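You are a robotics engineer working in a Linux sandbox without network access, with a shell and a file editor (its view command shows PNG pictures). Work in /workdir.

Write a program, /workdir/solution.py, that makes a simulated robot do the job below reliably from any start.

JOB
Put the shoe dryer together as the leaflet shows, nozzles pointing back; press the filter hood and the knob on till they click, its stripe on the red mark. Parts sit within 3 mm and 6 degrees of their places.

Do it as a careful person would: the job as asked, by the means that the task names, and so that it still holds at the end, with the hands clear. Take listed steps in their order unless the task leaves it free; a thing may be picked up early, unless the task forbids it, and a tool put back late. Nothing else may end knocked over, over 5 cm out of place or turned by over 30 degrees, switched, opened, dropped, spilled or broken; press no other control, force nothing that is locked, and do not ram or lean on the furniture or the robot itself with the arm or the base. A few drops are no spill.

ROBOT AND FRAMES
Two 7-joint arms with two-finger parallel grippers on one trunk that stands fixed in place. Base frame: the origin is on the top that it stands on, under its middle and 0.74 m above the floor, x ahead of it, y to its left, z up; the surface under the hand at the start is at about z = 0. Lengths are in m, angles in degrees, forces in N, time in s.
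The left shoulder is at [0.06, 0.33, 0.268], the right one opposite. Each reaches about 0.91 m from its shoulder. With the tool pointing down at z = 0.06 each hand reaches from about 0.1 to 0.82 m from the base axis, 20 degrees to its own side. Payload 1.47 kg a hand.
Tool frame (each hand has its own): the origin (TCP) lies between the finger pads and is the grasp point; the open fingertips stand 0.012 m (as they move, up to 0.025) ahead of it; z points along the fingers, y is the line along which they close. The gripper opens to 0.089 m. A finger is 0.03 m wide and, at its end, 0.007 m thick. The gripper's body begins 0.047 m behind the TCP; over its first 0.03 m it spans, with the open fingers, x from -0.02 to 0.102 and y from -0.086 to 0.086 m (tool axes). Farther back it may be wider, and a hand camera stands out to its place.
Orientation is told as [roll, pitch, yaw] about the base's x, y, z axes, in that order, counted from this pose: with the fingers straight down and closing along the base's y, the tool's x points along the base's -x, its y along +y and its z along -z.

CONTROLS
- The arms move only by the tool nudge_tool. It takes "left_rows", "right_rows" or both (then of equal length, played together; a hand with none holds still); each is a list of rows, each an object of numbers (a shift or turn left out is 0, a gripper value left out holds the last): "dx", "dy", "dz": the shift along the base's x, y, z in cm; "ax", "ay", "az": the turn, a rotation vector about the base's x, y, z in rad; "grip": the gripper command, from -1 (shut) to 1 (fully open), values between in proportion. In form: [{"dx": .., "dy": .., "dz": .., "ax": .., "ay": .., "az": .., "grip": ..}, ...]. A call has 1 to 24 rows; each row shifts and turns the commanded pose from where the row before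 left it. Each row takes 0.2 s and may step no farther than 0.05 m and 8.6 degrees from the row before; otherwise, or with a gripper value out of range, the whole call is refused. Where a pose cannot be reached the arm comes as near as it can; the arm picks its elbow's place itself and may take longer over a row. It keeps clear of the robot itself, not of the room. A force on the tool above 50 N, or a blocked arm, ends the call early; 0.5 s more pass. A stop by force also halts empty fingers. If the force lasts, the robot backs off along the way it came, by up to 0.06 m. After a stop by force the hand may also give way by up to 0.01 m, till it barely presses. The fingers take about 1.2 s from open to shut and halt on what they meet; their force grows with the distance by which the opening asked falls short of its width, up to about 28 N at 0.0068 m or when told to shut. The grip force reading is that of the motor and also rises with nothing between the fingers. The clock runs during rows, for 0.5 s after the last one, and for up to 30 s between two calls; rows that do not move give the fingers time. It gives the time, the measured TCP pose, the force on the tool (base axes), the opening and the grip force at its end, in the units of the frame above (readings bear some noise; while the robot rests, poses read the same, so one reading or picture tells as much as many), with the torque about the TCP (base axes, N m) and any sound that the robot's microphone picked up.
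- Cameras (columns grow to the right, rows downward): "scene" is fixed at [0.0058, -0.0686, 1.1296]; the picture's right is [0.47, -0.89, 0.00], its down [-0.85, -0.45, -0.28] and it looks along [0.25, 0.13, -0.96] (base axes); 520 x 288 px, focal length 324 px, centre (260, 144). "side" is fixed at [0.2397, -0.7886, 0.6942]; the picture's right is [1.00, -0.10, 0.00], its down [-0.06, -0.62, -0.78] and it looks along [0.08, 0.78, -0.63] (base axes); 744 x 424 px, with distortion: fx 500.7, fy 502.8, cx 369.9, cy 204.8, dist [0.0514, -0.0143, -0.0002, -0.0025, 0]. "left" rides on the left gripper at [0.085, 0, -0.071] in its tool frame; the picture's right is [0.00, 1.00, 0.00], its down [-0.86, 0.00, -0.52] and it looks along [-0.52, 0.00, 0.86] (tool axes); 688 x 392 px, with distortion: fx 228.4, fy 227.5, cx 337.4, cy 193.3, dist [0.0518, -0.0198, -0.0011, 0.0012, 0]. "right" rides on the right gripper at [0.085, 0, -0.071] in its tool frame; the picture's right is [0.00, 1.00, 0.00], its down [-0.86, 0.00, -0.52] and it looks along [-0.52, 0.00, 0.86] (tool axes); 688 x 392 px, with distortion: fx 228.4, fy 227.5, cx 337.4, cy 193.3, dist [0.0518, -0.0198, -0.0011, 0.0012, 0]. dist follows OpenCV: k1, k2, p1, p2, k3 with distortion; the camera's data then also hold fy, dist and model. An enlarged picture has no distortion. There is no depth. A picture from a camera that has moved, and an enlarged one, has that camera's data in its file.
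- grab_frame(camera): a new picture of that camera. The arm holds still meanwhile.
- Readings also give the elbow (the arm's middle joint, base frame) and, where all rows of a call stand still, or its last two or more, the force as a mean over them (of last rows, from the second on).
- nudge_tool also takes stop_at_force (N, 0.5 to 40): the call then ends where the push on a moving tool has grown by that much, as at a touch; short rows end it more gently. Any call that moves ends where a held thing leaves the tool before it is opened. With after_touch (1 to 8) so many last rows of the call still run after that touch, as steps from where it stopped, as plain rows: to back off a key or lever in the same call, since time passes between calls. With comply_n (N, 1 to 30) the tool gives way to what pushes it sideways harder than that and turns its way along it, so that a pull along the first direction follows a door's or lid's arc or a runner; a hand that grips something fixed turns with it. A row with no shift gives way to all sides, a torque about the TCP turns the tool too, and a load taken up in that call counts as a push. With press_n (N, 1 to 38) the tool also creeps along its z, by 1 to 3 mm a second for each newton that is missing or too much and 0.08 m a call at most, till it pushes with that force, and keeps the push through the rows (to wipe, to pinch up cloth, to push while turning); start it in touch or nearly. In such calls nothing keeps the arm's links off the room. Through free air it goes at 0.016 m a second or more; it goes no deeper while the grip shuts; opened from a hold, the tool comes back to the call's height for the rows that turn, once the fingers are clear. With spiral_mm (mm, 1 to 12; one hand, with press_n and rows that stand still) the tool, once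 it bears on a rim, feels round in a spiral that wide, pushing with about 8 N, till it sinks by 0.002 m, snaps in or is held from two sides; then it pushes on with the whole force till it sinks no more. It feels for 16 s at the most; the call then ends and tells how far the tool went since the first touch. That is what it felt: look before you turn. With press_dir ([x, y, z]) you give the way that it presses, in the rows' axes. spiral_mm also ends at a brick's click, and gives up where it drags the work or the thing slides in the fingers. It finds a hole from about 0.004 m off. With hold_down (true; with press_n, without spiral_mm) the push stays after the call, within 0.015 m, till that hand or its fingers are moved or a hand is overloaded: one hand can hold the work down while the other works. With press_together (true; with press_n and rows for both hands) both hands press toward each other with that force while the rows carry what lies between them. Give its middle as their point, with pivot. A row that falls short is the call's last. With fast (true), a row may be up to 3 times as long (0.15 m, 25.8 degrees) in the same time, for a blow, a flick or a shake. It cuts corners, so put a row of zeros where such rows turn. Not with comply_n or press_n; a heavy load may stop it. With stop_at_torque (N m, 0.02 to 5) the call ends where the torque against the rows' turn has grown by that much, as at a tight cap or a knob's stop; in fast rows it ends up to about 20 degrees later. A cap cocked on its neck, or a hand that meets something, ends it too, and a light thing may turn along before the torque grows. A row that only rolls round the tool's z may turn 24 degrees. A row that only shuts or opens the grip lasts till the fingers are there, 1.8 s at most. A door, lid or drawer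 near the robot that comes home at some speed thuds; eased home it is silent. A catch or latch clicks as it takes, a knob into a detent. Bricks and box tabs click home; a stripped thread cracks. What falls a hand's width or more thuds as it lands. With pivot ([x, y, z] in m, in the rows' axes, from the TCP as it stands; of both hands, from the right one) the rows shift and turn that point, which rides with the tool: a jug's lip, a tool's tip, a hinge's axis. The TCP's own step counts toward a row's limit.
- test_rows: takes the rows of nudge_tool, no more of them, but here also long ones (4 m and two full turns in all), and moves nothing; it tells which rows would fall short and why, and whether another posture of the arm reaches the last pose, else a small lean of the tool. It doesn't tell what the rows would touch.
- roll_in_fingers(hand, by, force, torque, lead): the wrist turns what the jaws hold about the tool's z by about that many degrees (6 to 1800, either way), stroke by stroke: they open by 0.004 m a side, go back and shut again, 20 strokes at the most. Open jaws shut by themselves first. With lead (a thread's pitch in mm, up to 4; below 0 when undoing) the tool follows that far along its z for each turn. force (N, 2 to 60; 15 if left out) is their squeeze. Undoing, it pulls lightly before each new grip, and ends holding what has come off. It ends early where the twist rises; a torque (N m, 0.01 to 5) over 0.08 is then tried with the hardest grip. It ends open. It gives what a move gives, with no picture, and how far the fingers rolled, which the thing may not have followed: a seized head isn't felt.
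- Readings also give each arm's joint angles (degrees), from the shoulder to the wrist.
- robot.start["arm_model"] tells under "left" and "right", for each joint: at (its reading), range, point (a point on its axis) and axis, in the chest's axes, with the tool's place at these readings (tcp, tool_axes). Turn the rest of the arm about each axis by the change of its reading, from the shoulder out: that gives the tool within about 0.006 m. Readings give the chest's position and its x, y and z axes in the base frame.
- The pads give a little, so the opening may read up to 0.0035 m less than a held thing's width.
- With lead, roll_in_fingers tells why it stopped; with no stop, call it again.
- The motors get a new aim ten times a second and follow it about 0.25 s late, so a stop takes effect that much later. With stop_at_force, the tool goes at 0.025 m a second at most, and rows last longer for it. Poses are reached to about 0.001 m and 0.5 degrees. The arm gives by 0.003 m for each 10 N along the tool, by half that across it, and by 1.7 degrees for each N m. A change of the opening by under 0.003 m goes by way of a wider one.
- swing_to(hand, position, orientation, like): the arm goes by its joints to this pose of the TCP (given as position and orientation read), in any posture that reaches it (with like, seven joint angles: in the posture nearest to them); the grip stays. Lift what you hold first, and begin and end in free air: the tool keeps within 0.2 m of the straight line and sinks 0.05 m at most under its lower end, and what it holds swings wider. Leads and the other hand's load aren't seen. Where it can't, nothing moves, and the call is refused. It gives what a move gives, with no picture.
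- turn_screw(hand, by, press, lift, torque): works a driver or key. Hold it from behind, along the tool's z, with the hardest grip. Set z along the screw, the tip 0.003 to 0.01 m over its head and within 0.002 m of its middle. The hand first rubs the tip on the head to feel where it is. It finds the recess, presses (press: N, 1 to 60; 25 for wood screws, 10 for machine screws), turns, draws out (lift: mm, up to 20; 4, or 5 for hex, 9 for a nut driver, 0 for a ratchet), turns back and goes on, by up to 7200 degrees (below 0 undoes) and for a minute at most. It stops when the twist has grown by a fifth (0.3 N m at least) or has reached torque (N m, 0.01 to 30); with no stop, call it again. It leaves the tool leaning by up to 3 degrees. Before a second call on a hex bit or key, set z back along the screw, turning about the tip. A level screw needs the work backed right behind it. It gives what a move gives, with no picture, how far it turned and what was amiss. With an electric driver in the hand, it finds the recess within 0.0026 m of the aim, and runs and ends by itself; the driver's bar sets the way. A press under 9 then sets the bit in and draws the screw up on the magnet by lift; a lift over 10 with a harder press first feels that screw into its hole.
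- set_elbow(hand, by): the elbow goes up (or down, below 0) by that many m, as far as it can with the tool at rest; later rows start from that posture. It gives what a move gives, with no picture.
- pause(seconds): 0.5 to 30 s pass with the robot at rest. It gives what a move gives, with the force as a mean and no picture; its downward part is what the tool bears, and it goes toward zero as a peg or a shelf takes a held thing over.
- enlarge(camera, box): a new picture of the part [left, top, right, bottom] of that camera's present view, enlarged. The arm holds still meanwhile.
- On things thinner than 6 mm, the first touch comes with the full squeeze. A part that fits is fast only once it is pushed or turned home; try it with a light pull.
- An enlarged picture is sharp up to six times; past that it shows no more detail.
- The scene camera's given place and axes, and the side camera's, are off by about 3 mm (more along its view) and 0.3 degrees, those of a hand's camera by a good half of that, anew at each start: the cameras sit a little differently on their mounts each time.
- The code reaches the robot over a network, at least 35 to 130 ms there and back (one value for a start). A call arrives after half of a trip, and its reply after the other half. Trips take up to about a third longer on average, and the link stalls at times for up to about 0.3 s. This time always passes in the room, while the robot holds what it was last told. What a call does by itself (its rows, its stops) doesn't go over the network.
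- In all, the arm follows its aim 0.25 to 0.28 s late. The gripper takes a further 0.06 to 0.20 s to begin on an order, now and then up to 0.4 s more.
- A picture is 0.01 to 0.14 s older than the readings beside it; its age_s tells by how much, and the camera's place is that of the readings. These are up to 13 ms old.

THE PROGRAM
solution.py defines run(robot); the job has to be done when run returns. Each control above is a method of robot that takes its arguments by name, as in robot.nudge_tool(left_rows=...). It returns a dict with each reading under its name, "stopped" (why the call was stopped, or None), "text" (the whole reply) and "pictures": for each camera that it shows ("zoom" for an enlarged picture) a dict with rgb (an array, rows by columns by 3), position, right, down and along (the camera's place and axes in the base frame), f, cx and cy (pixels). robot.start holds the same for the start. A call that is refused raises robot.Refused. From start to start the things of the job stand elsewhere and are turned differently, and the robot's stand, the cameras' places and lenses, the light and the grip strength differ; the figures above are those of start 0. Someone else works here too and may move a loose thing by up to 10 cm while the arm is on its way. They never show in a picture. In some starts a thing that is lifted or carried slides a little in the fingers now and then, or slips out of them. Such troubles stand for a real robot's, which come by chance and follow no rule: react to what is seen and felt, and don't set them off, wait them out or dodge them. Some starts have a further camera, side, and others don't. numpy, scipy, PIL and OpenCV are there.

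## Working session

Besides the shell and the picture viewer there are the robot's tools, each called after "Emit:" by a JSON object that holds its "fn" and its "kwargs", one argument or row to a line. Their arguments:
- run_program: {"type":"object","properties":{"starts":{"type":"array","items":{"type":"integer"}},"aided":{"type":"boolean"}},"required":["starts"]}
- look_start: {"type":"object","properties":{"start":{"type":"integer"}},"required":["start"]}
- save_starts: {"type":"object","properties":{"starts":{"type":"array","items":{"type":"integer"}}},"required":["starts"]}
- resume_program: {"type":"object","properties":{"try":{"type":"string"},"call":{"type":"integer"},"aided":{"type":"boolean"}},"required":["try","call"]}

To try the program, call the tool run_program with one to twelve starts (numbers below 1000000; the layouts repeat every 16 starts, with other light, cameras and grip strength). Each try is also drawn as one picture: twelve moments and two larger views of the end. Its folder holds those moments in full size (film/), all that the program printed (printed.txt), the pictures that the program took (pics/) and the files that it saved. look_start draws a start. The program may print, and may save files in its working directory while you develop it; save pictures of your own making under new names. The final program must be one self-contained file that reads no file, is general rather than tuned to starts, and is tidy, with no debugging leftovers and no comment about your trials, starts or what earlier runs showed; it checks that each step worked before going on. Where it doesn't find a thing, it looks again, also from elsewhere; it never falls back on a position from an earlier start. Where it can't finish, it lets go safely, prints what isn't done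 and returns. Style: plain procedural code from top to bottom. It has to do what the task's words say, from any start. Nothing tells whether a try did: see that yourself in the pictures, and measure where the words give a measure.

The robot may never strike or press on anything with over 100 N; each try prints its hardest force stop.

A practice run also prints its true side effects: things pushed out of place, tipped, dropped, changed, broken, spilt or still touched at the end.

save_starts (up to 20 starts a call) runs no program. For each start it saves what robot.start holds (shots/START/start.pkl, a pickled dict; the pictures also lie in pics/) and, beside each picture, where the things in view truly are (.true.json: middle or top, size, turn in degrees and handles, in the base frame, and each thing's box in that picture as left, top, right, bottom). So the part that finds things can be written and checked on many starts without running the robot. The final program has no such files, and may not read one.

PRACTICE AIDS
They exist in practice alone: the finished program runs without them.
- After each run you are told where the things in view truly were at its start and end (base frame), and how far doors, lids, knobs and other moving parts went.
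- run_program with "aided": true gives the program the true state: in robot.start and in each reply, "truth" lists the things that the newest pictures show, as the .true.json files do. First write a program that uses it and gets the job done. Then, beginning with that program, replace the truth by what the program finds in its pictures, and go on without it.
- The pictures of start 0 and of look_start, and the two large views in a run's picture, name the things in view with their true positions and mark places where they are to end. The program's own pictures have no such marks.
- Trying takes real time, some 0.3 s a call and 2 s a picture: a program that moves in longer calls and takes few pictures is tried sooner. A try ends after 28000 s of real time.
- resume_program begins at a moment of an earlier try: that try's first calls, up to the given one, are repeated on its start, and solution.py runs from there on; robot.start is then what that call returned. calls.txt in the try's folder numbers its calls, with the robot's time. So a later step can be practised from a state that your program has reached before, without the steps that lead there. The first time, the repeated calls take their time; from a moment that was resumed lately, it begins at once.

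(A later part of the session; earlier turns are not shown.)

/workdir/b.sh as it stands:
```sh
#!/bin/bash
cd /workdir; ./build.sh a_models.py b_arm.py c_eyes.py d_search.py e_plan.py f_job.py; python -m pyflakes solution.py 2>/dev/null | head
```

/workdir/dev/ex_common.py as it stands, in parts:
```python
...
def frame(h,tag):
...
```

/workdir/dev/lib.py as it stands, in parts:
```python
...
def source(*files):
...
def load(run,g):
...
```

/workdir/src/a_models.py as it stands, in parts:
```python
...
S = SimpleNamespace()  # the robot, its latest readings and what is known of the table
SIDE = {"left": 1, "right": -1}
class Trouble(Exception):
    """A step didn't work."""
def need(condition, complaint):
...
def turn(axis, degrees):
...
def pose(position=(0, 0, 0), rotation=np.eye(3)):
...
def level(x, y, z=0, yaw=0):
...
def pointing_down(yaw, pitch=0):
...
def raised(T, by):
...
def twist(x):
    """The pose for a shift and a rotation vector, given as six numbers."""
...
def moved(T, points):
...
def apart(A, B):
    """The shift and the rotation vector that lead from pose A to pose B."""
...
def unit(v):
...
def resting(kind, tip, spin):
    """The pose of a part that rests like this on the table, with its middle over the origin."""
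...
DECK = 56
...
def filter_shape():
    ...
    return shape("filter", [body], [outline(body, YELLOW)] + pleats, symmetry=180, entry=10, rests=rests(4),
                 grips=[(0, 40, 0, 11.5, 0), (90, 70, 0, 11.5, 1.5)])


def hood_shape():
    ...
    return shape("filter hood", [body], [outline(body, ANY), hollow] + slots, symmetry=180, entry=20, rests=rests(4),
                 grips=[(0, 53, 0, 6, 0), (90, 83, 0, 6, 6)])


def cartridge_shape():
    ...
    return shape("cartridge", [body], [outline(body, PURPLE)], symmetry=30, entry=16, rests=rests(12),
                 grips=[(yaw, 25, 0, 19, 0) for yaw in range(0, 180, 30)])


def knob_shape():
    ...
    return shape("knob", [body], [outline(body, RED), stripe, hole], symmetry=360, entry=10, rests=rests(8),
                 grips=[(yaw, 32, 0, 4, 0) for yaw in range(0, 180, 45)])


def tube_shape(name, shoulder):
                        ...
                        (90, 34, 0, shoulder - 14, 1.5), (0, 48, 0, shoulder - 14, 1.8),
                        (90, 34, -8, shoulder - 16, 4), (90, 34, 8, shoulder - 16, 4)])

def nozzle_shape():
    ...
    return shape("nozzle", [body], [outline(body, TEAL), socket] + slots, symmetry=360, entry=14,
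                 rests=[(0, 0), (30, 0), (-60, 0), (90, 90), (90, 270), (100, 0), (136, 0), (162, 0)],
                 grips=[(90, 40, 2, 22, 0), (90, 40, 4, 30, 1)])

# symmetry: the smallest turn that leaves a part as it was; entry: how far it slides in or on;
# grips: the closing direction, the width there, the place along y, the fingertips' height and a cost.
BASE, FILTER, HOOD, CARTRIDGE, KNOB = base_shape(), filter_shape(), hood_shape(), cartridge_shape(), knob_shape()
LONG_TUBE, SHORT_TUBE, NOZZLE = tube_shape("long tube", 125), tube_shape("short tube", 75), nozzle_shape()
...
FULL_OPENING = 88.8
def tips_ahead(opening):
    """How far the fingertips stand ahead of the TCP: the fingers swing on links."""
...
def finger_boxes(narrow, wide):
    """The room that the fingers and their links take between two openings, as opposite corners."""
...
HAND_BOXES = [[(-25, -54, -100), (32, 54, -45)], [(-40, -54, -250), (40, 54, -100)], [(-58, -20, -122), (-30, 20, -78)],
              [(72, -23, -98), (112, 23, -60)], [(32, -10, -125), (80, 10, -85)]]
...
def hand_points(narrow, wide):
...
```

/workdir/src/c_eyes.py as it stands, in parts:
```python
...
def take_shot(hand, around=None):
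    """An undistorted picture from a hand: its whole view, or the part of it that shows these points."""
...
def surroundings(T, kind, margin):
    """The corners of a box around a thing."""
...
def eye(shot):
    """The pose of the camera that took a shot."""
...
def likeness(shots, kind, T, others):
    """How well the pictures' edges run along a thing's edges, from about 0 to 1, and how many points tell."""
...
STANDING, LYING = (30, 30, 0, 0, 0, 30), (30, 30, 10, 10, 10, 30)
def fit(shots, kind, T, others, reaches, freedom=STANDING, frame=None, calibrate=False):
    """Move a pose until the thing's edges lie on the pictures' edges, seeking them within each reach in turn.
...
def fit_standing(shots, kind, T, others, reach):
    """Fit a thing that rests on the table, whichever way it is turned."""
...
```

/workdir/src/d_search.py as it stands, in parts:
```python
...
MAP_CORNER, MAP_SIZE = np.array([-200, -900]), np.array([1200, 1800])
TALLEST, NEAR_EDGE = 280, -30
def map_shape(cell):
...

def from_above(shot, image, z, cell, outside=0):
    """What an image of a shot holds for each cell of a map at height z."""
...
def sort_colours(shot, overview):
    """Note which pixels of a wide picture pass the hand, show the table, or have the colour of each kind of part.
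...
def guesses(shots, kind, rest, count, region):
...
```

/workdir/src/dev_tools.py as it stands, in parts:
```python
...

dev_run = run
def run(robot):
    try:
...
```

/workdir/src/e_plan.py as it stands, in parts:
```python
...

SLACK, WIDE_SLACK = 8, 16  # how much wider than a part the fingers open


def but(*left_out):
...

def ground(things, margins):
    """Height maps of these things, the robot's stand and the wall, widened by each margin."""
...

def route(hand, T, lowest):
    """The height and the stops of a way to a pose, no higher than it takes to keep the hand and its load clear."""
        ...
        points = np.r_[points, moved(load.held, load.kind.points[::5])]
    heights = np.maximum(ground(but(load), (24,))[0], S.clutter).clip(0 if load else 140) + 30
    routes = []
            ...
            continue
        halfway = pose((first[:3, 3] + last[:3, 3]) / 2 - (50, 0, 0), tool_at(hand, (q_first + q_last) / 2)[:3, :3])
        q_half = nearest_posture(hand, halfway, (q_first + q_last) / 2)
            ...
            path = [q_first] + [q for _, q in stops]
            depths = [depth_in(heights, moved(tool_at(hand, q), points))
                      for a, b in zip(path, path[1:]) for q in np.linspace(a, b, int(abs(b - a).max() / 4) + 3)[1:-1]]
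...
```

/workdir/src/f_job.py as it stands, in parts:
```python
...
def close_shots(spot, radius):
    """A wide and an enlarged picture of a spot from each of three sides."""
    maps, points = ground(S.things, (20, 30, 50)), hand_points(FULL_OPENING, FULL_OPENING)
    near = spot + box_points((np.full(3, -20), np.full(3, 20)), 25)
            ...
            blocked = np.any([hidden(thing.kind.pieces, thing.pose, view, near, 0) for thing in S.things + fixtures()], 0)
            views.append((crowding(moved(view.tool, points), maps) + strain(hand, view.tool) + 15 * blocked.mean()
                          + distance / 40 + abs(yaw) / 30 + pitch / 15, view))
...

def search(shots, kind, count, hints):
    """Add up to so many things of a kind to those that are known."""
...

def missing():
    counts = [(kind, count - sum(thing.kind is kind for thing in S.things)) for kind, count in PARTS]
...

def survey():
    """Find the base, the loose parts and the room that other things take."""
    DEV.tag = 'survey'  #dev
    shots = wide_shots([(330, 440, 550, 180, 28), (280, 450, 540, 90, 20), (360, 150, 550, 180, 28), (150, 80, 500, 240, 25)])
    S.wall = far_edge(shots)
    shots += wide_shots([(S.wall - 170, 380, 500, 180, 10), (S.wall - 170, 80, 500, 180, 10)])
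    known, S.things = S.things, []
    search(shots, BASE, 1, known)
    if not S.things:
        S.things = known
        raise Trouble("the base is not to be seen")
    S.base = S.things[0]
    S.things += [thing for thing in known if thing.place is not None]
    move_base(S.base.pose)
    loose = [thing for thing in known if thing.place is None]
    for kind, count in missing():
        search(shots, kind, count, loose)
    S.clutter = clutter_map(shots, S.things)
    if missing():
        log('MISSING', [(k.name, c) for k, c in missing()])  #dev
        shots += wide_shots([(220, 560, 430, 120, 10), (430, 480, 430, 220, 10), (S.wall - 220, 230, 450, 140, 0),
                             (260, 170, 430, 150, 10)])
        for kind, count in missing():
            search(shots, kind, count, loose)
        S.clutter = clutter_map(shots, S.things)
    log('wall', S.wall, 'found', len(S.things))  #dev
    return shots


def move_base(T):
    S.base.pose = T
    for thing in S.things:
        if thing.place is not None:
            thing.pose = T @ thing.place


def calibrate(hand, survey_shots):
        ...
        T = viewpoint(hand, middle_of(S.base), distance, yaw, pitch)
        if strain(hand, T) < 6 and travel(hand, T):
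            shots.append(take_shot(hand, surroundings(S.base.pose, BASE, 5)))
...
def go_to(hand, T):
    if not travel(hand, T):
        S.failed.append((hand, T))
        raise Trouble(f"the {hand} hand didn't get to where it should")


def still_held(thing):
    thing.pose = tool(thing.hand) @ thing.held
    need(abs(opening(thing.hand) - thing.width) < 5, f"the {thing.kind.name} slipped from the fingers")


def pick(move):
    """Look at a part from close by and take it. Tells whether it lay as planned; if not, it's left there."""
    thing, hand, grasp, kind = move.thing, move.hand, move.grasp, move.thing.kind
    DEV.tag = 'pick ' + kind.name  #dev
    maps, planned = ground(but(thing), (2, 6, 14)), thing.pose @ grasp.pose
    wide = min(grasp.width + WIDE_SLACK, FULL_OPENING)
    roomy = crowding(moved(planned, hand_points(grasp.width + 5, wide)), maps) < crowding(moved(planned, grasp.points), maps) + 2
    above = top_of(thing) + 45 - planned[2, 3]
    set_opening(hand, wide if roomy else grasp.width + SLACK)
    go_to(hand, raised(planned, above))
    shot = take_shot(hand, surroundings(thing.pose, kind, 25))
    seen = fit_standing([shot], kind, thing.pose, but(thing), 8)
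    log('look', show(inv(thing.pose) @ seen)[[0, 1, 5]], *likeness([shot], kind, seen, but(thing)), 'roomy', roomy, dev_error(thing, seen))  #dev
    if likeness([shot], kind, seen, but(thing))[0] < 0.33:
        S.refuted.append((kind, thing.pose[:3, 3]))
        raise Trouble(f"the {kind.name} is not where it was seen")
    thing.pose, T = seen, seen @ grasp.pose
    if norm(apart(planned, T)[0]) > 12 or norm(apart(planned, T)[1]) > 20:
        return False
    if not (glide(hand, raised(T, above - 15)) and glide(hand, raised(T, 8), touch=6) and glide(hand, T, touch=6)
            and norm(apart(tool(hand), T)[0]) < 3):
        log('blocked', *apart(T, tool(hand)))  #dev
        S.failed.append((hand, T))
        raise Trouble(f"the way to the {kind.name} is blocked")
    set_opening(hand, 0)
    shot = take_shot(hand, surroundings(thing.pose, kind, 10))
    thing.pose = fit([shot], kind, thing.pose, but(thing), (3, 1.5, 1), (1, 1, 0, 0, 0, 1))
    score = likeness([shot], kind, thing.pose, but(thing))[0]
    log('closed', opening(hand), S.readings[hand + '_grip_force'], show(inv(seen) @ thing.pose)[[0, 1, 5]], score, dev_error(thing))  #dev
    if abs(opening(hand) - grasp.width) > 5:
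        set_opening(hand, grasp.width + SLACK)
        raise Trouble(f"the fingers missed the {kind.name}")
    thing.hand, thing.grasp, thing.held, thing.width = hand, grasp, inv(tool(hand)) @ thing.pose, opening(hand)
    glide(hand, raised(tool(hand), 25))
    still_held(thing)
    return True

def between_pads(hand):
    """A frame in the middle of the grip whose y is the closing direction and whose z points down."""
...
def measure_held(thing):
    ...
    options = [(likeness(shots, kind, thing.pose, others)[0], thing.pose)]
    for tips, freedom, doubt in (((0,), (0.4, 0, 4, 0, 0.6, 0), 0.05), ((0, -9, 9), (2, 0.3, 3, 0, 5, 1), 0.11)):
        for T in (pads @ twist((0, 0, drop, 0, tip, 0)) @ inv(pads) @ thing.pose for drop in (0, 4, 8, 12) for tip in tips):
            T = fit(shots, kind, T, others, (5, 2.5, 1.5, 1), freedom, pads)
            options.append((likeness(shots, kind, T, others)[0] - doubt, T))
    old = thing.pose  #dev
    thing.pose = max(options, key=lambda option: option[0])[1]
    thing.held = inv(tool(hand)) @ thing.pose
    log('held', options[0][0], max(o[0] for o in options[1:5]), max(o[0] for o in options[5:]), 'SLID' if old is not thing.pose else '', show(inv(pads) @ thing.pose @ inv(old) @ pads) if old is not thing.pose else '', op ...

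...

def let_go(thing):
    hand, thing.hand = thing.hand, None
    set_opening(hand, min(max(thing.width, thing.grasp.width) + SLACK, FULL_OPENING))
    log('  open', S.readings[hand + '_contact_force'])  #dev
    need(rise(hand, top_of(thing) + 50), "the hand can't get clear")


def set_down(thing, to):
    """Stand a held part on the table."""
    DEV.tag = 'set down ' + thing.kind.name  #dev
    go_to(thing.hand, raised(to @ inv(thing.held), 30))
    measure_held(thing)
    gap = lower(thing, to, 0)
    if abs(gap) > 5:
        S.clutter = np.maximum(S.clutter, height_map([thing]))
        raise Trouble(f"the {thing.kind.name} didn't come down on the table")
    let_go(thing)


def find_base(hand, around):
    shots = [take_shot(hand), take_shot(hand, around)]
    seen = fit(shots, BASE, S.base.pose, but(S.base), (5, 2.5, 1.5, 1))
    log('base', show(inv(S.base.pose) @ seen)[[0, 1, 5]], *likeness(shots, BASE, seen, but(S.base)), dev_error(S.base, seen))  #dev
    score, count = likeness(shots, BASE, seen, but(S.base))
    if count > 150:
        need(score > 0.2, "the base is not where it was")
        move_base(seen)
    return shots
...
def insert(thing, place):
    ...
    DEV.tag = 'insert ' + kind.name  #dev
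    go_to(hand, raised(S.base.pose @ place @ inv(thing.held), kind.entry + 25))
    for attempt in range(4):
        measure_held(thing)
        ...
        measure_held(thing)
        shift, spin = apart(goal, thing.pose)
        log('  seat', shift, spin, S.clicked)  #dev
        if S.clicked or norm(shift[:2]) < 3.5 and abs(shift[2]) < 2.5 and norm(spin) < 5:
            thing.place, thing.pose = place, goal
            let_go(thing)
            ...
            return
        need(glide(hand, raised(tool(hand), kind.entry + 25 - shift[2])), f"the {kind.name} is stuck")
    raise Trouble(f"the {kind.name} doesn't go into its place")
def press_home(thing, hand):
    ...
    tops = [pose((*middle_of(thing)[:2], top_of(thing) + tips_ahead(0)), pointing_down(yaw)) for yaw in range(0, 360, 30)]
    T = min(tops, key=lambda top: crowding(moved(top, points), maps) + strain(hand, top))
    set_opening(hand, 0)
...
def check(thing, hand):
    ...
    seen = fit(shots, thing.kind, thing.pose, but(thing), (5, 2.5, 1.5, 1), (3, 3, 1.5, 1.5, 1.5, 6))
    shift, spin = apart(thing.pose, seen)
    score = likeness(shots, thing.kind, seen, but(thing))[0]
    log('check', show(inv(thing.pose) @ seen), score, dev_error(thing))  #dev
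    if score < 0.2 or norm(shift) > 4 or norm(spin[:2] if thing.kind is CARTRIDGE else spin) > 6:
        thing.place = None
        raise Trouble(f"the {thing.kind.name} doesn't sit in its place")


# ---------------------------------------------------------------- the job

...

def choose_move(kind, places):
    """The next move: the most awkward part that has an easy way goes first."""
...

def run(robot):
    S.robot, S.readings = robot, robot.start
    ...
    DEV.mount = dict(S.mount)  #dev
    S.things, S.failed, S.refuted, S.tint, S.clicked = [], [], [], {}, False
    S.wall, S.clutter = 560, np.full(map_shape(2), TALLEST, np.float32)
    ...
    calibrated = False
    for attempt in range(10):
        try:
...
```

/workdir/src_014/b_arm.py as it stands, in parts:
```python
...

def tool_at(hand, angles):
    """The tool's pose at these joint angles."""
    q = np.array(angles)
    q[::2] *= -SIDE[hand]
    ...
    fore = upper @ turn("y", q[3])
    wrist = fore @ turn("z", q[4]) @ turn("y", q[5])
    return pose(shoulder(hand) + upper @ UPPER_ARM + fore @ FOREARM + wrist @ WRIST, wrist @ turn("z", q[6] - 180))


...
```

```bash
cd /workdir/src; python - <<'E'
def sub(f,a,b,n=1):
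    s=open(f).read(); assert s.count(a)==1,(f,a,s.count(a))
    open(f,'w').write(s.replace(a,b))
A='a_models.py'
sub(A,"(90, 70, 0, 11.5, 1.5)])","(90, 70, 0, 11.5, 1.5)], waists=[(0, 40, 0, 10), (90, 70, 0, 10)])")
sub(A,"(90, 83, 0, 6, 6)])","(90, 83, 0, 6, 6)], waists=[(0, 53, 0, 12), (90, 83, 0, 12)])")
sub(A,"grips=[(yaw, 25, 0, 19, 0) for yaw in range(0, 180, 30)])","grips=[(yaw, 25, 0, 19, 0) for yaw in range(0, 180, 30)],\n                 waists=[(yaw, 25, 0, 20) for yaw in range(0, 180, 30)])")
sub(A,"grips=[(yaw, 32, 0, 4, 0) for yaw in range(0, 180, 45)])","grips=[(yaw, 32, 0, 4, 0) for yaw in range(0, 180, 45)],\n                 waists=[(yaw, 32, 0, 9) for yaw in range(0, 180, 45)])")
sub(A,"(90, 34, 8, shoulder - 16, 4)])","(90, 34, 8, shoulder - 16, 4)],\n                 waists=[(yaw, width, 0, shoulder - below) for yaw, width in ((0, 48), (90, 34)) for below in (15, 40)])")
sub(A,"(90, 40, 4, 30, 1)])","(90, 40, 4, 30, 1)], waists=[(90, 40, 6, 40), (0, 53, 1.7, 15)])")
sub(A,"""# grips: the closing direction, the width there, the place along y, the fingertips' height and a cost.
""","""# grips: the closing direction, the width there, the place along y, the fingertips' height and a cost;
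# waists: where to hold it when it has fallen, as closing direction, width, and the place along y and z.
""")
B='b_arm.py'
sub(B,'''def tool_at(hand, angles):
    """The tool's pose at these joint angles."""
''','''def arm_at(hand, angles):
    """The elbow, the wrist and the tool's pose at these joint angles."""
''')
sub(B,'''    wrist = fore @ turn("z", q[4]) @ turn("y", q[5])
    return pose(shoulder(hand) + upper @ UPPER_ARM + fore @ FOREARM + wrist @ WRIST, wrist @ turn("z", q[6] - 180))
''','''    last = fore @ turn("z", q[4]) @ turn("y", q[5])
    elbow, wrist, tcp = shoulder(hand) + np.cumsum([upper @ UPPER_ARM, fore @ FOREARM, last @ WRIST], 0)
    return elbow, wrist, pose(tcp, last @ turn("z", q[6] - 180))
''')
P='e_plan.py'
s=open(P).read()
s=s.replace('tool_at(hand, (q_first + q_last) / 2)[:3, :3]','arm_at(hand, (q_first + q_last) / 2)[2][:3, :3]').replace('moved(tool_at(hand, q), points)','moved(arm_at(hand, q)[2], points)')
a=s.index('def ground('); b=s.index('def route(')
s=s[:a]+'''def ground(things, margins=(2, 6, 14, 60)):
    """Height maps of these things, the robot's stand and the wall, widened by each margin."""
    heights = height_map(things + fixtures())
    heights[:, int(S.wall - MAP_CORNER[0]) // 2:] = 2000
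    return [widened(heights, margin) for margin in margins]


def depth_in(heights, points):
    """How deep the deepest of these points lies under a height map."""
    column, row = ((points[:, :2] - MAP_CORNER) / 2).round().astype(int).clip(0, MAP_SIZE // 2 - 1).T
    return (heights[row, column] - points[:, 2]).max()


def clear_of(boxes, margin, kind, T):
    """Whether these boxes of the hand keep clear of a part, with the tool at pose T in the part's frame."""
    body = moved(inv(T), kind.points)
    return not any(((body > np.subtract(low, margin)) & (body < np.add(high, margin))).all(1).any() for low, high in boxes)


def grasps(kind):
    """The ways to hold a standing part: the tool's pose in the part's frame, the width, and how poor the hold is."""
    found = []
    for closing, width, y, tips, cost in kind.grips:
        points = hand_points(width + 5, min(width + SLACK, FULL_OPENING))
        for yaw, lean in product((closing, closing + 180), (0, -10, 10, -20, 20, -30, 30, -45, 45)):
            R = pointing_down(yaw, lean)
            height = tips + 10 * np.cos(np.radians(lean)) + 15 * abs(np.sin(np.radians(lean)))
            T = pose((0, y, height) + (10 - tips_ahead(width)) * R[:, 2], R)
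            if clear_of(HAND_BOXES, 3, kind, T):
                blind = kind is NOZZLE and R[1, 0] > 0
                found.append(SimpleNamespace(pose=T, width=width, points=points, run_up=0, cost=cost + 1.5 * blind))
                found[-1].lean = lean  #dev
    return found


def fallen_grasps(kind):
    """The ways to hold a fallen part, from all around its waists. The hand comes and goes along its fingers."""
    found = []
    for closing, width, y, z in kind.waists:
        points = hand_points(width, min(width + SLACK, FULL_OPENING))
        points = np.r_[points + (0, 0, 2), points - (0, 0, RUN_UP)]
        for yaw, lean, short in product((closing, closing + 180), range(-180, 180, 15), (0, 5, 10, 15, 21)):
            R = pointing_down(yaw, lean)
            T = pose((0, y, z) + (10 - short - tips_ahead(width)) * R[:, 2], R)
            if clear_of(HAND_BOXES, 3, kind, T) and clear_of(finger_boxes(width + 4, width + SLACK), 0, kind, T):
                found.append(SimpleNamespace(pose=T, width=width, points=points, run_up=RUN_UP, cost=(short / 6) ** 2))
                found[-1].lean = (yaw, lean, short)  #dev
    return found


def crowding(points, maps):
    """The cost of how near these points of the hand come to other things."""
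    touching, close, near = (depth_in(heights, points) > 0 for heights in maps[:3])
    return np.inf if touching else 4 * close + near + min(12, max(0, depth_in(S.clutter, points)) / 4)


def strain(hand, T, maps):
    """The cost of how hard a pose is for the arm, and of going straight up from there."""
    total = 0
    for at in (T, raised(T, 120)):
        q, cost = postures(hand, at)
        if not len(q):
            return np.inf
        elbow, wrist, _ = arm_at(hand, q[0])
        forearm = np.linspace(wrist, (wrist + elbow) / 2, 4) - (0, 0, 60)
        own, other = (norm((moved(at, (0, 0, -0.6 * WRIST[2])) - shoulder(hand) * (1, side, 1))[:2]) for side in (1, -1))
        total += cost[0] + (max(0, 205 - own) / 20) ** 2 + (max(0, 290 - other) / 25) ** 2
        total += max(0, depth_in(maps[3], forearm)) + max(0, depth_in(S.clutter, forearm)) / 4
    failures = sum(arm == hand and norm(apart(at, T)[0]) < 150 and norm(apart(at, T)[1]) < 8 for arm, at in S.failed)
    return total / 2 + max(0, -T[1, 3] * SIDE[hand] - 100) / 60 + 12 * failures


def effort(hand, grasp, at, maps):
    """The cost of holding a part by this grasp while the part is at this pose."""
    T = at @ grasp.pose
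    tilt = np.degrees(np.arccos(np.clip(-T[2, 2], -1, 1)))
    if tilt > 66 or abs(T[2, 1]) > 0.6:
        return np.inf
    cost = grasp.cost / 2 + tilt / 20 + (tilt / 35) ** 2 + 20 * T[2, 1] ** 2 + crowding(moved(T, grasp.points), maps)
    return cost + strain(hand, T, maps) if np.isfinite(cost) else cost


def free_spots(thing):
    """A roomy spot on the table for each hand, and one for both."""
    taken = np.maximum(ground(but(thing), (0,))[0], S.clutter) > 0
    room = 2 * cv2.distanceTransform(np.uint8(~taken), cv2.DIST_L2, 5)
    places = map_places(2)
    scores = [np.minimum(room, 110) - (norm(places - (380, y), axis=2) / 50) ** 2 for y in (-280, 0, 280)]
    return [places.reshape(-1, 2)[score.argmax()] for score in scores]


def best_moves(thing, holds, targets, totals, finals):
    """The cheapest moves by a table of costs, with a row for each target and a column for each hold."""
    return [SimpleNamespace(thing=thing, hand=holds[j][0], grasp=holds[j][1], to=targets[i], final=i < finals, cost=totals[i, j])
            for i, j in zip(*np.unravel_index(totals.argsort(None)[:40], totals.shape)) if totals[i, j] < 60]


def moves(thing, goals, by_way_of_table):
    """The moves that take a standing part to one of these goals, or to a spot where it can be held anew."""
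    maps = ground(but(thing))
    holds = [(hand, grasp) for grasp in grasps(thing.kind) for hand in SIDE]
    start = np.array([effort(*hold, thing.pose, maps) for hold in holds])
    wanted = by_way_of_table | (start < start.min() + 12)
    ends = [goal @ level(0, 0, 0, yaw) for goal in goals for yaw in range(0, 360, max(thing.kind.symmetry, 90))]
    stops = [level(*spot, 0, yaw) for spot in free_spots(thing) for yaw in range(0, 360, 45)] if by_way_of_table else []
    costs = np.array([[effort(*hold, at, maps) if use else np.inf for hold, use in zip(holds, wanted)] for at in ends + stops])
    onward = np.r_[np.zeros(len(ends)), 8 + (costs[len(ends):, None] + costs[:len(ends)]).min((1, 2), initial=np.inf)]
    return best_moves(thing, holds, ends + stops, start + costs + onward[:, None], len(ends))


def righting_moves(thing):
    """The moves that set a fallen part down on a free spot, as nearly upright as the hand can turn it."""
    maps, kind, spots = ground(but(thing)), thing.kind, free_spots(thing)
    holds = [(hand, grasp) for grasp in fallen_grasps(kind) for hand in SIDE]
    start = np.array([effort(*hold, thing.pose, maps) for hold in holds])
    found = []
    for tip, spin in sorted(kind.rests, key=lambda rest: abs(rest[0])):
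        if min((move.cost for move in found), default=np.inf) < 20 + abs(tip) / 3:
            break
        rest = resting(kind, tip, spin)
        turning = [j for j in start.argsort() if start[j] < 40 and (rest @ holds[j][1].pose)[2, 2] < -0.4
                   and abs((rest @ holds[j][1].pose)[2, 1]) < 0.1
                   and moved(rest @ holds[j][1].pose, holds[j][1].points)[:, 2].min() > 0][:24]
        stops = [level(*spot, 0, yaw) @ rest for spot in spots for yaw in range(0, 360, 30)]
        costs = np.array([[start[j] + effort(*holds[j], at, maps) for j in turning] for at in stops])
        for move in best_moves(thing, [holds[j] for j in turning], stops, costs, 0):
            move.cost += abs(tip) / 3
            found.append(move)
    return sorted(found, key=lambda move: move.cost)


'''+s[b:]
s=s.replace('''SLACK, WIDE_SLACK = 8, 16  # how much wider than a part the fingers open
''','''SLACK, WIDE_SLACK = 8, 16  # how much wider than a part the fingers open
RUN_UP = 40
''')
s=s.replace('.clip(0 if load else 140) + 30','.clip(0 if load else 140) + (42 if load else 30)')
open(P,'w').write(s)
sub('d_search.py','''def from_above(''','''def map_places(cell):
    return MAP_CORNER + cell * np.indices(map_shape(cell))[::-1].transpose(1, 2, 0)


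def from_above(''')
E
python - <<'E'
F='/workdir/src/f_job.py'
s=open(F).read()
def sub(a,b):
    global s
    assert s.count(a)==1,(a,s.count(a)); s=s.replace(a,b)
def between(a,b,new):
    global s
    i=s.index(a); j=s.index(b,i); s=s[:i]+new+s[j:]
sub('maps, points = ground(S.things, (20, 30, 50)), hand','maps, points = ground(S.things, (20, 30, 50, 60)), hand')
sub('strain(hand, view.tool) +','strain(hand, view.tool, maps) +')
sub('if strain(hand, T) < 6','if strain(hand, T, ground(S.things)) < 6')
sub('strain(hand, top))','strain(hand, top, maps))')
s=s.replace(', (2, 6, 14))',')')
between('def search(','def missing(','''def loose(kind, T):
    return SimpleNamespace(kind=kind, pose=T, place=None, hand=None, clicked=False)


def open_cells(things):
    """The cells of a 4 mm map that lie on the table and aren't taken by these things."""
    return (ground(things, (2,))[0][::2, ::2] == 0) & (map_places(4)[..., 0] > NEAR_EDGE)


def search(shots, kind, count, poses, riders=()):
    """Add up to so many things of a kind that stand near these poses. riders are parts that are set into it."""
    found = []
    for T in poses:
        best = best_shots(shots, kind, T)
        T = fit_standing(best, kind, T, S.things, 12)
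        others = S.things + [loose(rider.kind, T @ rider.place) for rider in riders]
        found.append((likeness(best, kind, T, others)[0], loose(kind, T)))
    taken = []  #dev
    for score, thing in sorted(found, key=lambda item: -item[0]):
        if all(norm(middle_of(thing) - middle_of(other)) > 25 for other in S.things):
            taken.append(round(float(score), 2))  #dev
            if count and score > (0.22 if kind is BASE else 0.38):
                S.things.append(thing)
                count -= 1
                taken.append(dev_error(thing))  #dev
    log('search', kind.name, taken[:11])  #dev


def fallen_poses(wide, sharp, kind, count, region):
    """Poses in which a part may lie, any way up, on the table or on the base. The likeliest come first, with their scores."""
    deck, found = height_map([S.base])[::2, ::2] > 0, []
    region = region & open_cells(but(S.base))
    for (tip, spin), (floor, cells) in product(kind.rests, ((0, region & ~deck), (DECK + 10, region & deck))):
        if spin < kind.symmetry and cells.any():
            for T in guesses(wide, kind, raised(resting(kind, tip, spin), floor), count, cells):
                middle, shots = pose(moved(T, kind.middle)), best_shots(sharp, kind, T)
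                for at in (T, middle @ level(0, 0, 0, 180) @ inv(middle) @ T):
                    at = fit(shots, kind, at, S.things, (12, 6), (30, 30, 3, 2, 2, 30), middle)
                    at = fit(shots, kind, at, S.things, (10, 5, 3), LYING, middle)
                    found.append((likeness(shots, kind, at, S.things)[0] - 0.04 * (tip == 180), at))
    return sorted(found, key=lambda item: -item[0])


def inspect(kind, spot):
    """Look at a spot from close by. If a part of this kind is there, any way up, add it and tell so."""
    DEV.tag = 'inspect ' + kind.name  #dev
    wide, sharp = close_shots(spot, norm(np.ptp(kind.corners, axis=0)) / 2 + 25)
    near = norm(map_places(4) - spot[:2], axis=2) < 60
    poses = fallen_poses(wide, sharp, kind, 2, near) if wide else []
    log('inspect', kind.name, spot, len(wide), [(round(float(s), 2), int(np.degrees(np.arccos(T[2, 2].clip(-1, 1))))) for s, T in poses[:5]])  #dev
    if not poses or poses[0][0] < 0.45:
        return False
    T = fit(sharp, kind, poses[0][1], S.things, (3, 2, 1.5), LYING)
    if T[2, 2] > 0.98 and T[2, 3] < 5:
        T = fit_standing(sharp, kind, level(*T[:2, 3], 0, np.degrees(np.arctan2(T[1, 0], T[0, 0]))), S.things, 6)
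    S.things.append(loose(kind, T))
    log('  found', show(T), dev_error(S.things[-1]))  #dev
    return True


def seek(shots, kind, count):
    """Inspect the likeliest spots until so many parts of a kind have turned up."""
    spots = []
    for score, T in fallen_poses(shots, shots, kind, count + 4, True):
        spot = moved(T, kind.middle)
        if count and score > 0.2 and len(spots) < 5 and all(norm(spot - other) > 45 for other in spots):
            spots.append(spot)
            log('  spot', score)  #dev
            count -= inspect(kind, spot)


def has_fallen(thing):
    return thing.place is None and (thing.pose[2, 2] < 0.999 or thing.pose[2, 3] > 1)


''')
between('def survey(','def move_base(','''def survey():
    """Find the base, the loose parts and the room that other things take.

    At first all parts stand upright. Later, one that has left its spot may lie any way up and is inspected.
    """
    DEV.tag = 'survey'  #dev
    shots = wide_shots([(330, 440, 550, 180, 28), (280, 450, 540, 90, 20), (360, 150, 550, 180, 28), (150, 80, 500, 240, 25)])
    need(shots, "the hands can't get over the table")
    S.wall = far_edge(shots)
    shots += wide_shots([(S.wall - 170, 380, 500, 180, 10), (S.wall - 170, 80, 500, 180, 10)])
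    known, S.things = S.things, []
    placed = [thing for thing in known if thing.place is not None]
    search(shots, BASE, 1, [thing.pose for thing in known[:1]] + guesses(shots, BASE, np.eye(4), 3, open_cells([])), placed)
    if not S.things:
        S.things = known
        raise Trouble("the base is not to be seen")
    S.base = S.things[0]
    S.things += placed
    move_base(S.base.pose)
    for views in ([], [(220, 560, 430, 120, 10), (430, 480, 430, 220, 10), (S.wall - 220, 230, 450, 140, 0), (260, 170, 430, 150, 10)]):
        if views and missing():
            log('MISSING', [(k.name, c) for k, c in missing()])  #dev
            shots += wide_shots(views)
        for kind, count in missing():
            poses = [thing.pose for thing in known if thing.kind is kind and thing.place is None and not has_fallen(thing)]
            search(shots, kind, count, poses if known else guesses(shots, kind, np.eye(4), count + 10, open_cells(S.things)))
        S.clutter = clutter_map(shots, S.things)
        for kind, count in missing() if known or views else []:
            seek(shots, kind, count)
            S.clutter = clutter_map(shots, S.things)
    log('wall', S.wall, 'found', len(S.things))  #dev
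    return shots


''')
between('def still_held(','def between_pads(','''def still_held(thing):
    thing.pose = tool(thing.hand) @ thing.held
    if opening(thing.hand) < 8:
        S.things = but(thing)
        raise Trouble(f"the {thing.kind.name} slipped from the fingers")


def pick(move):
    """Look at a part from close by and take it. Tells whether it lay as planned; if not, it's left there."""
    thing, hand, grasp, kind = move.thing, move.hand, move.grasp, move.thing.kind
    DEV.tag = 'pick ' + kind.name  #dev
    maps, planned, back = ground(but(thing)), thing.pose @ grasp.pose, level(0, 0, -grasp.run_up)
    wide = min(grasp.width + WIDE_SLACK, FULL_OPENING)
    roomy = crowding(moved(planned, hand_points(grasp.width + 5, wide)), maps) < crowding(moved(planned, grasp.points), maps) + 2
    above = max(top_of(thing) + 45 - (planned @ back)[2, 3], 20)
    set_opening(hand, wide if roomy else grasp.width + SLACK)
    go_to(hand, raised(planned @ back, above))
    shots = [take_shot(hand, surroundings(thing.pose, kind, 25))]
    if has_fallen(thing):
        seen = fit(shots, kind, thing.pose, but(thing), (4, 2, 1.5), (1, 1, 0, 0, 0, 1))
    else:
        seen = fit_standing(shots, kind, thing.pose, but(thing), 8)
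    log('look', show(seen @ inv(thing.pose))[5], (seen - thing.pose)[:2, 3], *likeness(shots, kind, seen, but(thing)), 'roomy', roomy, dev_error(thing, seen))  #dev
    if likeness(shots, kind, seen, but(thing))[0] < 0.3:
        S.things = but(thing)
        raise Trouble(f"the {kind.name} is not where it was seen")
    thing.pose, T = seen, seen @ grasp.pose
    if norm(apart(planned, T)[0]) > 12 or norm(apart(planned, T)[1]) > 20:
        return False
    way = [T @ back] * (grasp.run_up > 0) + [T @ level(0, 0, -8) if grasp.run_up else raised(T, 8), T]
    if not (glide(hand, raised(T @ back, above - 15)) and all(glide(hand, at, touch=6) for at in way)
            and norm(apart(tool(hand), T)[0]) < 3):
        log('blocked', *apart(T, tool(hand)))  #dev
        S.failed.append((hand, T))
        glide(hand, T @ back)
        raise Trouble(f"the way to the {kind.name} is blocked")
    set_opening(hand, 0)
    shots = [take_shot(hand, surroundings(thing.pose, kind, 10))]
    thing.pose = fit(shots, kind, thing.pose, but(thing), (3, 1.5, 1), (1, 1, 0, 0, 0, 1))
    log('closed', opening(hand), S.readings[hand + '_grip_force'], show(inv(seen) @ thing.pose), likeness(shots, kind, thing.pose, but(thing))[0], dev_error(thing))  #dev
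    thing.hand, thing.grasp, thing.held = hand, grasp, inv(tool(hand)) @ thing.pose
    if abs(opening(hand) - grasp.width) > 5:
        let_go(thing)
        S.things = but(thing)
        S.failed.append((hand, T))
        raise Trouble(f"the fingers missed the {kind.name}")
    glide(hand, raised(tool(hand), 25))
    still_held(thing)
    return True


''')
sub('''    for tips, freedom, doubt in (((0,), (0.4, 0, 4, 0, 0.6, 0), 0.05), ((0, -9, 9), (2, 0.3, 3, 0, 5, 1), 0.11)):
        for T in (pads @ twist((0, 0, drop, 0, tip, 0)) @ inv(pads) @ thing.pose for drop in (0, 4, 8, 12) for tip in tips):
            T = fit(shots, kind, T, others, (5, 2.5, 1.5, 1), freedom, pads)
            options.append((likeness(shots, kind, T, others)[0] - doubt, T))
''','''    drops = np.arange(0, max(top_of(thing) - pads[2, 3] + 14, 10), 4)
    for tips, freedom, doubt in (((0,), (0.4, 0, 4, 0, 0.6, 0), 0.05), ((0, -9, 9, -18, 18), (2, 0.3, 3, 0, 5, 1), 0.11)):
        for drop, tip in product(drops, tips):
            T = pads @ twist((0, 0, drop, 0, tip, 0)) @ inv(pads) @ thing.pose
            T = fit(shots, kind, T, others, (5, 2.5, 1.5, 1), freedom, pads)
            options.append((likeness(shots, kind, T, others)[0] - doubt - (drop + abs(tip)) / 500, T))
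''')
sub("max(o[0] for o in options[1:5]), max(o[0] for o in options[5:])","max(o[0] for o in options[1:1 + len(drops)]), max(o[0] for o in options[1 + len(drops):])")
between('def let_go(','def find_base(','''def let_go(thing):
    hand, thing.hand = thing.hand, None
    set_opening(hand, min(max(opening(hand), thing.grasp.width) + SLACK, FULL_OPENING))
    log('  open', S.readings[hand + '_contact_force'])  #dev
    if thing.grasp.run_up:
        glide(hand, tool(hand) @ level(0, 0, -thing.grasp.run_up), 10)
    need(rise(hand, top_of(thing) + 50), "the hand can't get clear")


def set_down(thing, to):
    """Put a held part on the table. One that had fallen is inspected again, as it may settle or topple."""
    DEV.tag = 'set down ' + thing.kind.name  #dev
    go_to(thing.hand, raised(to @ inv(thing.held), 40))
    measure_held(thing)
    lower(thing, to, 0)
    let_go(thing)
    thing.pose = to
    if thing.grasp.run_up:
        S.things = but(thing)
        need(inspect(thing.kind, middle_of(thing)), f"the {thing.kind.name} didn't stay where it was put")


''')
sub('''        need(score > 0.2, "the base is not where it was")
''','''        parts = [likeness(shots, thing.kind, thing.pose, but(thing))[0] for thing in S.things if thing.place is not None]
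        need(score > 0.2 or max(parts, default=0) > 0.5, "the base is not where it was")
    if count > 150 and score > 0.2:
''')
sub('kind.entry + 25))\n    for attempt','kind.entry + 35))\n    for attempt')
sub('''    if score < 0.2 or norm(shift) > 4 or norm(spin[:2] if thing.kind is CARTRIDGE else spin) > 6:
        thing.place = None
''','''    if not thing.clicked and (score < 0.2 or norm(shift) > 4 or norm(spin[:2] if thing.kind is CARTRIDGE else spin) > 6):
        S.things = but(thing)
''')
between('def choose_move(','def run(','''def first_in_reach(options):
    for move in options[:30]:
        park(other_hand(move.hand))
        ends = [at @ move.grasp.pose for at in (move.thing.pose, move.to)]
        if all(in_reach(move.hand, raised(T, by)) for T in ends for by in (0, 100)):
            return move
        log('  out of reach', move.hand, move.cost, move.grasp.lean)  #dev
    return None


def choose_move(kind, places):
    """The next move. Fallen parts are stood up first; of the others, the most awkward one with an easy way goes first."""
    for thing in filter(has_fallen, S.things):
        if move := first_in_reach(righting_moves(thing)):
            return move
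        log('NO WAY to right', thing.kind.name, show(thing.pose))  #dev
    things = sorted((thing for thing in S.things if thing.kind is kind and thing.place is None and not has_fallen(thing)),
                    key=awkwardness, reverse=True)
    need(things, f"no standing {kind.name} is to be seen")
    goals = [S.base.pose @ place for place in places]
    move = first_in_reach([move for thing in things for move in moves(thing, goals, False) if move.cost < 12])
    move = move or first_in_reach(sorted((move for thing in things for move in moves(thing, goals, True)), key=lambda m: m.cost))
    need(move, f"there is no way to take the {kind.name}")
    return move


def advance(kind, places):
    """Make the next move of a step."""
    move = choose_move(kind, places)
    thing = move.thing
    log('====', thing.kind.name, move.hand, 'cost', move.cost, 'lean', move.grasp.lean, 'width', move.grasp.width, 'final', move.final, thing.pose[:2, 3], '' if move.final else show(move.to))  #dev
    place = inv(S.base.pose) @ move.to
    if not pick(move):
        return
    if not move.final:
        return set_down(thing, move.to)
    dev_slip(thing)  #dev
    insert(thing, place)
    if kind in CLICKING and not thing.clicked:
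        press_home(thing, move.hand)
    check(thing, move.hand)


def clear_hands():
    """Put down what the hands hold, and take them out of the way."""
    for hand in SIDE:
        if thing := load_of(hand):
            still_held(thing)
            park(other_hand(hand))
            grasp = SimpleNamespace(pose=inv(thing.held), points=thing.grasp.points, cost=0)
            maps = ground(but(thing))
            spots = [level(*spot, 0, yaw) @ resting(thing.kind, *rest) for spot in free_spots(thing)
                     for yaw in range(0, 360, 30) for rest in thing.kind.rests]
            set_down(thing, min(spots, key=lambda at: effort(hand, grasp, at, maps) + 30 * (at[2, 2] < 0.99)))
    for hand in SIDE:
        rise(hand, 300)
        park(hand)


''')
sub("S.things, S.failed, S.refuted, S.tint, S.clicked = [], [], [], {}, False","S.things, S.failed, S.tint, S.clicked = [], [], {}, False")
sub('''        S.failed.append((hand, T))
        raise Trouble(f"the {hand} hand didn't get''','''        S.failed.append((hand, T))
        raise Trouble(f"the {hand} hand didn't get''')
sub('for attempt in range(10):','for attempt in range(14):')
open(F,'w').write(s)
D='/workdir/src/dev_tools.py'
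t=open(D).read()
t=t.replace('dev_run = run\n','''SLIP = 0.0
def dev_slip(thing):
    """open the fingers on the way to the base"""
    if not hasattr(DEV, 'rng'): DEV.rng = np.random.default_rng(int(S.robot.start['pictures']['scene']['rgb'].sum())); DEV.slips = 0
    p = SLIP * (1 if thing.kind in (NOZZLE, LONG_TUBE, SHORT_TUBE, CARTRIDGE) else 0.7)
    if DEV.rng.random() > p or DEV.slips >= 6: return
    DEV.slips += 1; hand = thing.hand
    to = (S.base.pose[:3, 3] - thing.pose[:3, 3]) * (1, 1, 0)
    d = unit(to) * 3.0; n = int(np.clip(norm(to) * DEV.rng.uniform(0.0, 0.75) / 30, 1, 8))
    T = tool(hand); pts = np.r_[hand_points(opening(hand), opening(hand) + 20)[::3], moved(thing.held, thing.kind.points[::5])]
    hm = np.maximum(ground(but(thing), (24,))[0], S.clutter)
    up = max(max(depth_in(hm, moved(T, pts) + d * 10 * i) for i in range(n + 3)) + 35, DEV.rng.uniform(40, 90))
    if up > 200: return
    glide(hand, raised(T, up)); row = dict(dx=float(d[0]), dy=float(d[1]))
    command('nudge_tool', **{hand + '_rows': [row] * (n - 1) + [dict(row, grip=float(min(1, 2 * (opening(hand) + 20) / FULL_OPENING - 1)))] + [row] * 1})
    rise(hand, tool(hand)[2, 3] + 30); set_opening(hand, 0); log('INJECTED SLIP', thing.kind.name, up, n); still_held(thing)
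dev_run = run
''').replace('SLIP = 0.0','SLIP = 0.45')
open(D,'w').write(t)
E
cd ..; ./b.sh
```

```text
ok 0.46
```

```bash
cd /workdir/src; python - <<'E'
F='/workdir/src/f_job.py'
s=open(F).read()
def sub(a,b):
    global s
    assert s.count(a)==1,(a,s.count(a)); s=s.replace(a,b)
def between(a,b,new):
    global s
    i=s.index(a); j=s.index(b,i); s=s[:i]+new+s[j:]
between('def fallen_poses(','def has_fallen(','''def fallen_poses(wide, sharp, kind, count, floors):
    """Poses in which a part may lie, any way up, with their scores. floors are heights, each with its map cells."""
    found = []
    for (tip, spin), (floor, cells) in product(kind.rests, floors):
        if spin < kind.symmetry and cells.any():
            for T in guesses(wide, kind, raised(resting(kind, tip, spin), floor), count, cells):
                middle, shots = pose(moved(T, kind.middle)), best_shots(sharp, kind, T)
                for at in (T, middle @ level(0, 0, 0, 180) @ inv(middle) @ T):
                    at = fit(shots, kind, at, S.things, (12, 6), (30, 30, 3, 2, 2, 30), middle)
                    at = fit(shots, kind, at, S.things, (10, 5, 3), LYING, middle)
                    found.append((likeness(shots, kind, at, S.things)[0] - 0.04 * (tip == 180), at))
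    return sorted(found, key=lambda item: -item[0])


def inspect(kind, T):
    """Look from close by at where a part may be. If it is there, any way up, add it and tell so."""
    DEV.tag = 'inspect ' + kind.name  #dev
    spot, floor = moved(T, kind.middle), moved(T, kind.corners)[:, 2].min()
    wide, sharp = close_shots(spot, norm(np.ptp(kind.corners, axis=0)) / 2 + 25)
    if not wide:
        return False
    near = norm(map_places(4) - spot[:2], axis=2) < 60
    T = fit(sharp, kind, T, S.things, (10, 5, 3), LYING, pose(spot))
    poses = fallen_poses(wide, sharp, kind, 2, [(0, near)] + [(floor, near)] * int(floor > 10))
    score, T = max(poses + [(likeness(sharp, kind, T, S.things)[0] - 0.04, T)], key=lambda item: item[0])
    log('inspect', kind.name, spot, len(wide), score, [(round(float(s), 2), int(np.degrees(np.arccos(T[2, 2].clip(-1, 1))))) for s, T in poses[:5]])  #dev
    if score < 0.45:
        return False
    thing = loose(kind, fit(sharp, kind, T, S.things, (3, 2, 1.5), LYING))
    (x, y, z), yaw = thing.pose[:3, 3], np.degrees(np.arctan2(thing.pose[1, 0], thing.pose[0, 0]))
    if thing.pose[2, 2] > 0.98 and z < 5:
        thing.pose = fit_standing(sharp, kind, level(x, y, 0, yaw), S.things, 6)
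    for place in [place for other, places in STEPS if other is kind and kind not in CLICKING for place in places]:
        if in_place(kind, thing.pose, S.base.pose @ place):
            thing.place = place
    S.things.append(thing)
    log('  found', show(thing.pose), dev_error(thing))  #dev
    return True


def in_place(kind, T, goal):
    shift, spin = apart(goal, T)
    yaw = np.degrees(np.arctan2(*(inv(goal) @ T)[1::-1, 0]))
    twisted = kind is not CARTRIDGE and abs((yaw + kind.symmetry / 2) % kind.symmetry - kind.symmetry / 2) > 5
    return norm(shift[:2]) < 3.5 and abs(shift[2]) < 2.5 and T[2, 2] > 0.996 and not twisted


def seek(shots, kind, count, hints):
    """Inspect the likeliest spots on the table and on the base until so many parts of a kind have turned up."""
    deck, cells, spots = height_map([S.base])[::2, ::2] > 0, open_cells(but(S.base)), []
    poses = fallen_poses(shots, shots, kind, count + 4, [(0, cells & ~deck), (DECK + 10, cells & deck)])
    for T in hints + [T for score, T in poses if score > 0.2]:
        spot = moved(T, kind.middle)
        if count and len(spots) < 4 and all(norm(spot - other) > 45 for other in spots):
            spots.append(spot)
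            count -= inspect(kind, T)


''')
sub("            seek(shots, kind, count)\n","            seek(shots, kind, count, [thing.pose for thing in known if thing.kind is kind and has_fallen(thing)])\n")
sub("inspect(thing.kind, middle_of(thing))","inspect(thing.kind, to)")
sub('''        if S.clicked or norm(shift[:2]) < 3.5 and abs(shift[2]) < 2.5 and norm(spin) < 5:
''','''        if S.clicked or in_place(kind, thing.pose, goal):
''')
sub('''        shift, spin = apart(goal, thing.pose)
        log('  seat', shift, spin, S.clicked)  #dev
''','''        log('  seat', *apart(goal, thing.pose), S.clicked)  #dev
''')
sub("kind.entry + 25 - shift[2])), f","kind.entry + 25 - gap_above(thing, goal))), f")
between("    shift, spin = apart(thing.pose, seen)\n    score","# ---------------------------------------------------------------- the job",'''    score = likeness(shots, thing.kind, seen, but(thing))[0]
    log('check', show(inv(thing.pose) @ seen), score, dev_error(thing))  #dev
    if not thing.clicked and (score < 0.2 or not in_place(thing.kind, seen, thing.pose)):
        thing.place = None
        raise Trouble(f"the {thing.kind.name} doesn't sit in its place")


''')
sub("    shift, spin = apart(goal, T)\n    yaw","    shift = (T - goal)[:3, 3]\n    yaw")
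open(F,'w').write(s)
E
cd ..; ./b.sh; cd dev; cat > t_right.py <<'E'
from lib import *
exec(source())
K={v:k for k,v in NAMES.items()}; KIND={k.name:k for k,_ in PARTS}
for run in sys.argv[1:]:
    d=load(run,globals())
    wide=[sort_colours(s,True) for s in d['shots'] if s.tag=='after']
    S.things=wide[0].things; S.base=S.things[0]; F=[]
    for tag in sorted({s.tag for s in d['shots'] if s.tag.startswith('close')}):
        ss=[s for s in d['shots'] if s.tag==tag]; kind=KIND[K[tag.split(' ',2)[2]]]
        w=[sort_colours(s,False) for s in ss[::2]]; z=ss[1::2]
        if not z: continue
        A=np.zeros((3,3)); b=np.zeros(3)
        for s in z:
            r=unit(eye(s)[:3,:3]@np.r_[(np.array([344,196])-s.centre)/s.f,1]); P=np.eye(3)-np.outer(r,r); A+=P; b+=P@eye(s)[:3,3]
        spot=np.linalg.solve(A,b); near=norm(map_places(4)-spot[:2],axis=2)<50
        f=fallen_poses(w,z,kind,1,[(0,near),(60,near)])
        F.append(loose(kind,fit(z,kind,f[0][1],S.things,(3,2,1.5),LYING)))
    S.clutter=clutter_map(wide,S.things+F)
    pickle.dump(dict(base=S.base.pose,wall=S.wall,clutter=S.clutter,F=[(t.kind.name,t.pose) for t in F]),open(f'/workdir/dev/fall_{run[-2:]}.pkl','wb'))
E
(python t_right.py 016_start25 & python t_right.py 016_start23; wait); cat > t_right2.py <<'E'
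from lib import *
exec(source())
KIND={k.name:k for k,_ in PARTS}; S.failed=[]
d=pickle.load(open(f'/workdir/dev/fall_{sys.argv[1]}.pkl','rb')); S.wall=d['wall']; S.clutter=d['clutter']; S.base=loose(BASE,d['base'])
for name,T in d['F']:
    t=loose(KIND[name],T); S.things=[S.base,t]; t0=time.time(); ms=righting_moves(t)
    print(name,moved(T,t.kind.middle).round(),'tilt %d'%np.degrees(np.arccos(T[2,2])),'%.0fs'%(time.time()-t0),len(ms),[(m.hand[0],round(float(m.cost),1),m.grasp.lean,int(np.degrees(np.arccos(-(T@m.grasp.pose)[2,2]))),int(np.degrees(np.arccos(m.to[2,2].clip(-1,1))))) for m in ms[:1]])
E
(python t_right2.py 25 > /tmp/a.txt 2>&1 & python t_right2.py 23 >/tmp/b.txt 2>&1; wait); cat /tmp/a.txt /tmp/b.txt
```

```text
ok 0.31
Traceback (most recent call last):
  File "/workdir/dev/t_right2.py", line 4, in <module>
    d=pickle.load(open(f'/workdir/dev/fall_{sys.argv[1]}.pkl','rb')); S.wall=d['wall']; S.clutter=d['clutter']; S.base=loose(BASE,d['base'])
                  ~~~~^^^^^^^^^^^^^^^^^^^^^^^^^^^^^^^^^^^^^^^^^^^^^
FileNotFoundError: [Errno 2] No such file or directory: '/workdir/dev/fall_25.pkl'
short tube [174. 163.  17.] tilt 90 2s 40 [('l', 40.6, (0, 60, 5), 30, 0)]
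nozzle [ 46. 205.  25.] tilt 60 1s 40 [('l', 8.6, (90, 0, 5), 60, 0)]
knob [215. -50.  16.] tilt 89 1s 0 []
long tube [306. 202.  17.] tilt 90 2s 40 [('l', 15.8, (180, -60, 15), 30, 0)]
nozzle [366. 177.  20.] tilt 89 2s 40 [('l', 30.4, (180, 90, 0), 3, 89)]
nozzle [ 538. -266.   21.] tilt 88 1s 40 [('r', 11.1, (180, 60, 10), 28, 0)]
nozzle [ 295. -273.   20.] tilt 89 1s 40 [('r', 14.6, (180, 45, 15), 44, 0)]
cartridge [ 304. -119.   13.] tilt 89 2s 40 [('r', 18.4, (90, 60, 15), 32, 0)]
```

```bash
cd /workdir/dev; ls fall*; python t_right.py 016_start25; echo rc $?; free -m; python t_right2.py 25
```

```text
fall_23.pkl
rc 0
               total        used        free      shared  buff/cache   available
Mem:            3984         453        3406          13         346        3531
Swap:              0           0           0
short tube [390. 227.  24.] tilt 89 1s 0 []
nozzle [487. 325.  20.] tilt 89 1s 40 [('l', 23.2, (180, 60, 10), 29, 0)]
filter hood [335.  75.  80.] tilt 26 2s 40 [('r', 3.4, (270, -15, 5), 11, 0)]
long tube [522. 173.  20.] tilt 89 2s 40 [('l', 26.5, (180, -60, 15), 36, 0)]
nozzle [124. 188.  20.] tilt 88 2s 40 [('l', 35.0, (0, -90, 5), 2, 89)]
long tube [ 206. -193.   17.] tilt 90 3s 40 [('r', 42.4, (0, 120, 10), 29, 89)]
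nozzle [139. -72.  34.] tilt 135 2s 40 [('l', 41.7, (270, -135, 5), 16, 100)]
short tube [ 357. -273.   17.] tilt 89 3s 40 [('r', 9.0, (180, -60, 5), 29, 0)]
nozzle [ 487. -245.   21.] tilt 88 2s 40 [('r', 11.2, (0, 60, 10), 29, 0)]
```

```bash
cd /workdir/src; sed -i 's/(90, 270), (100, 0), (136, 0), (162, 0)\]/(90, 270), (136, 0)]/' a_models.py; cd ..; ./b.sh
```

```text
ok 0.38
```

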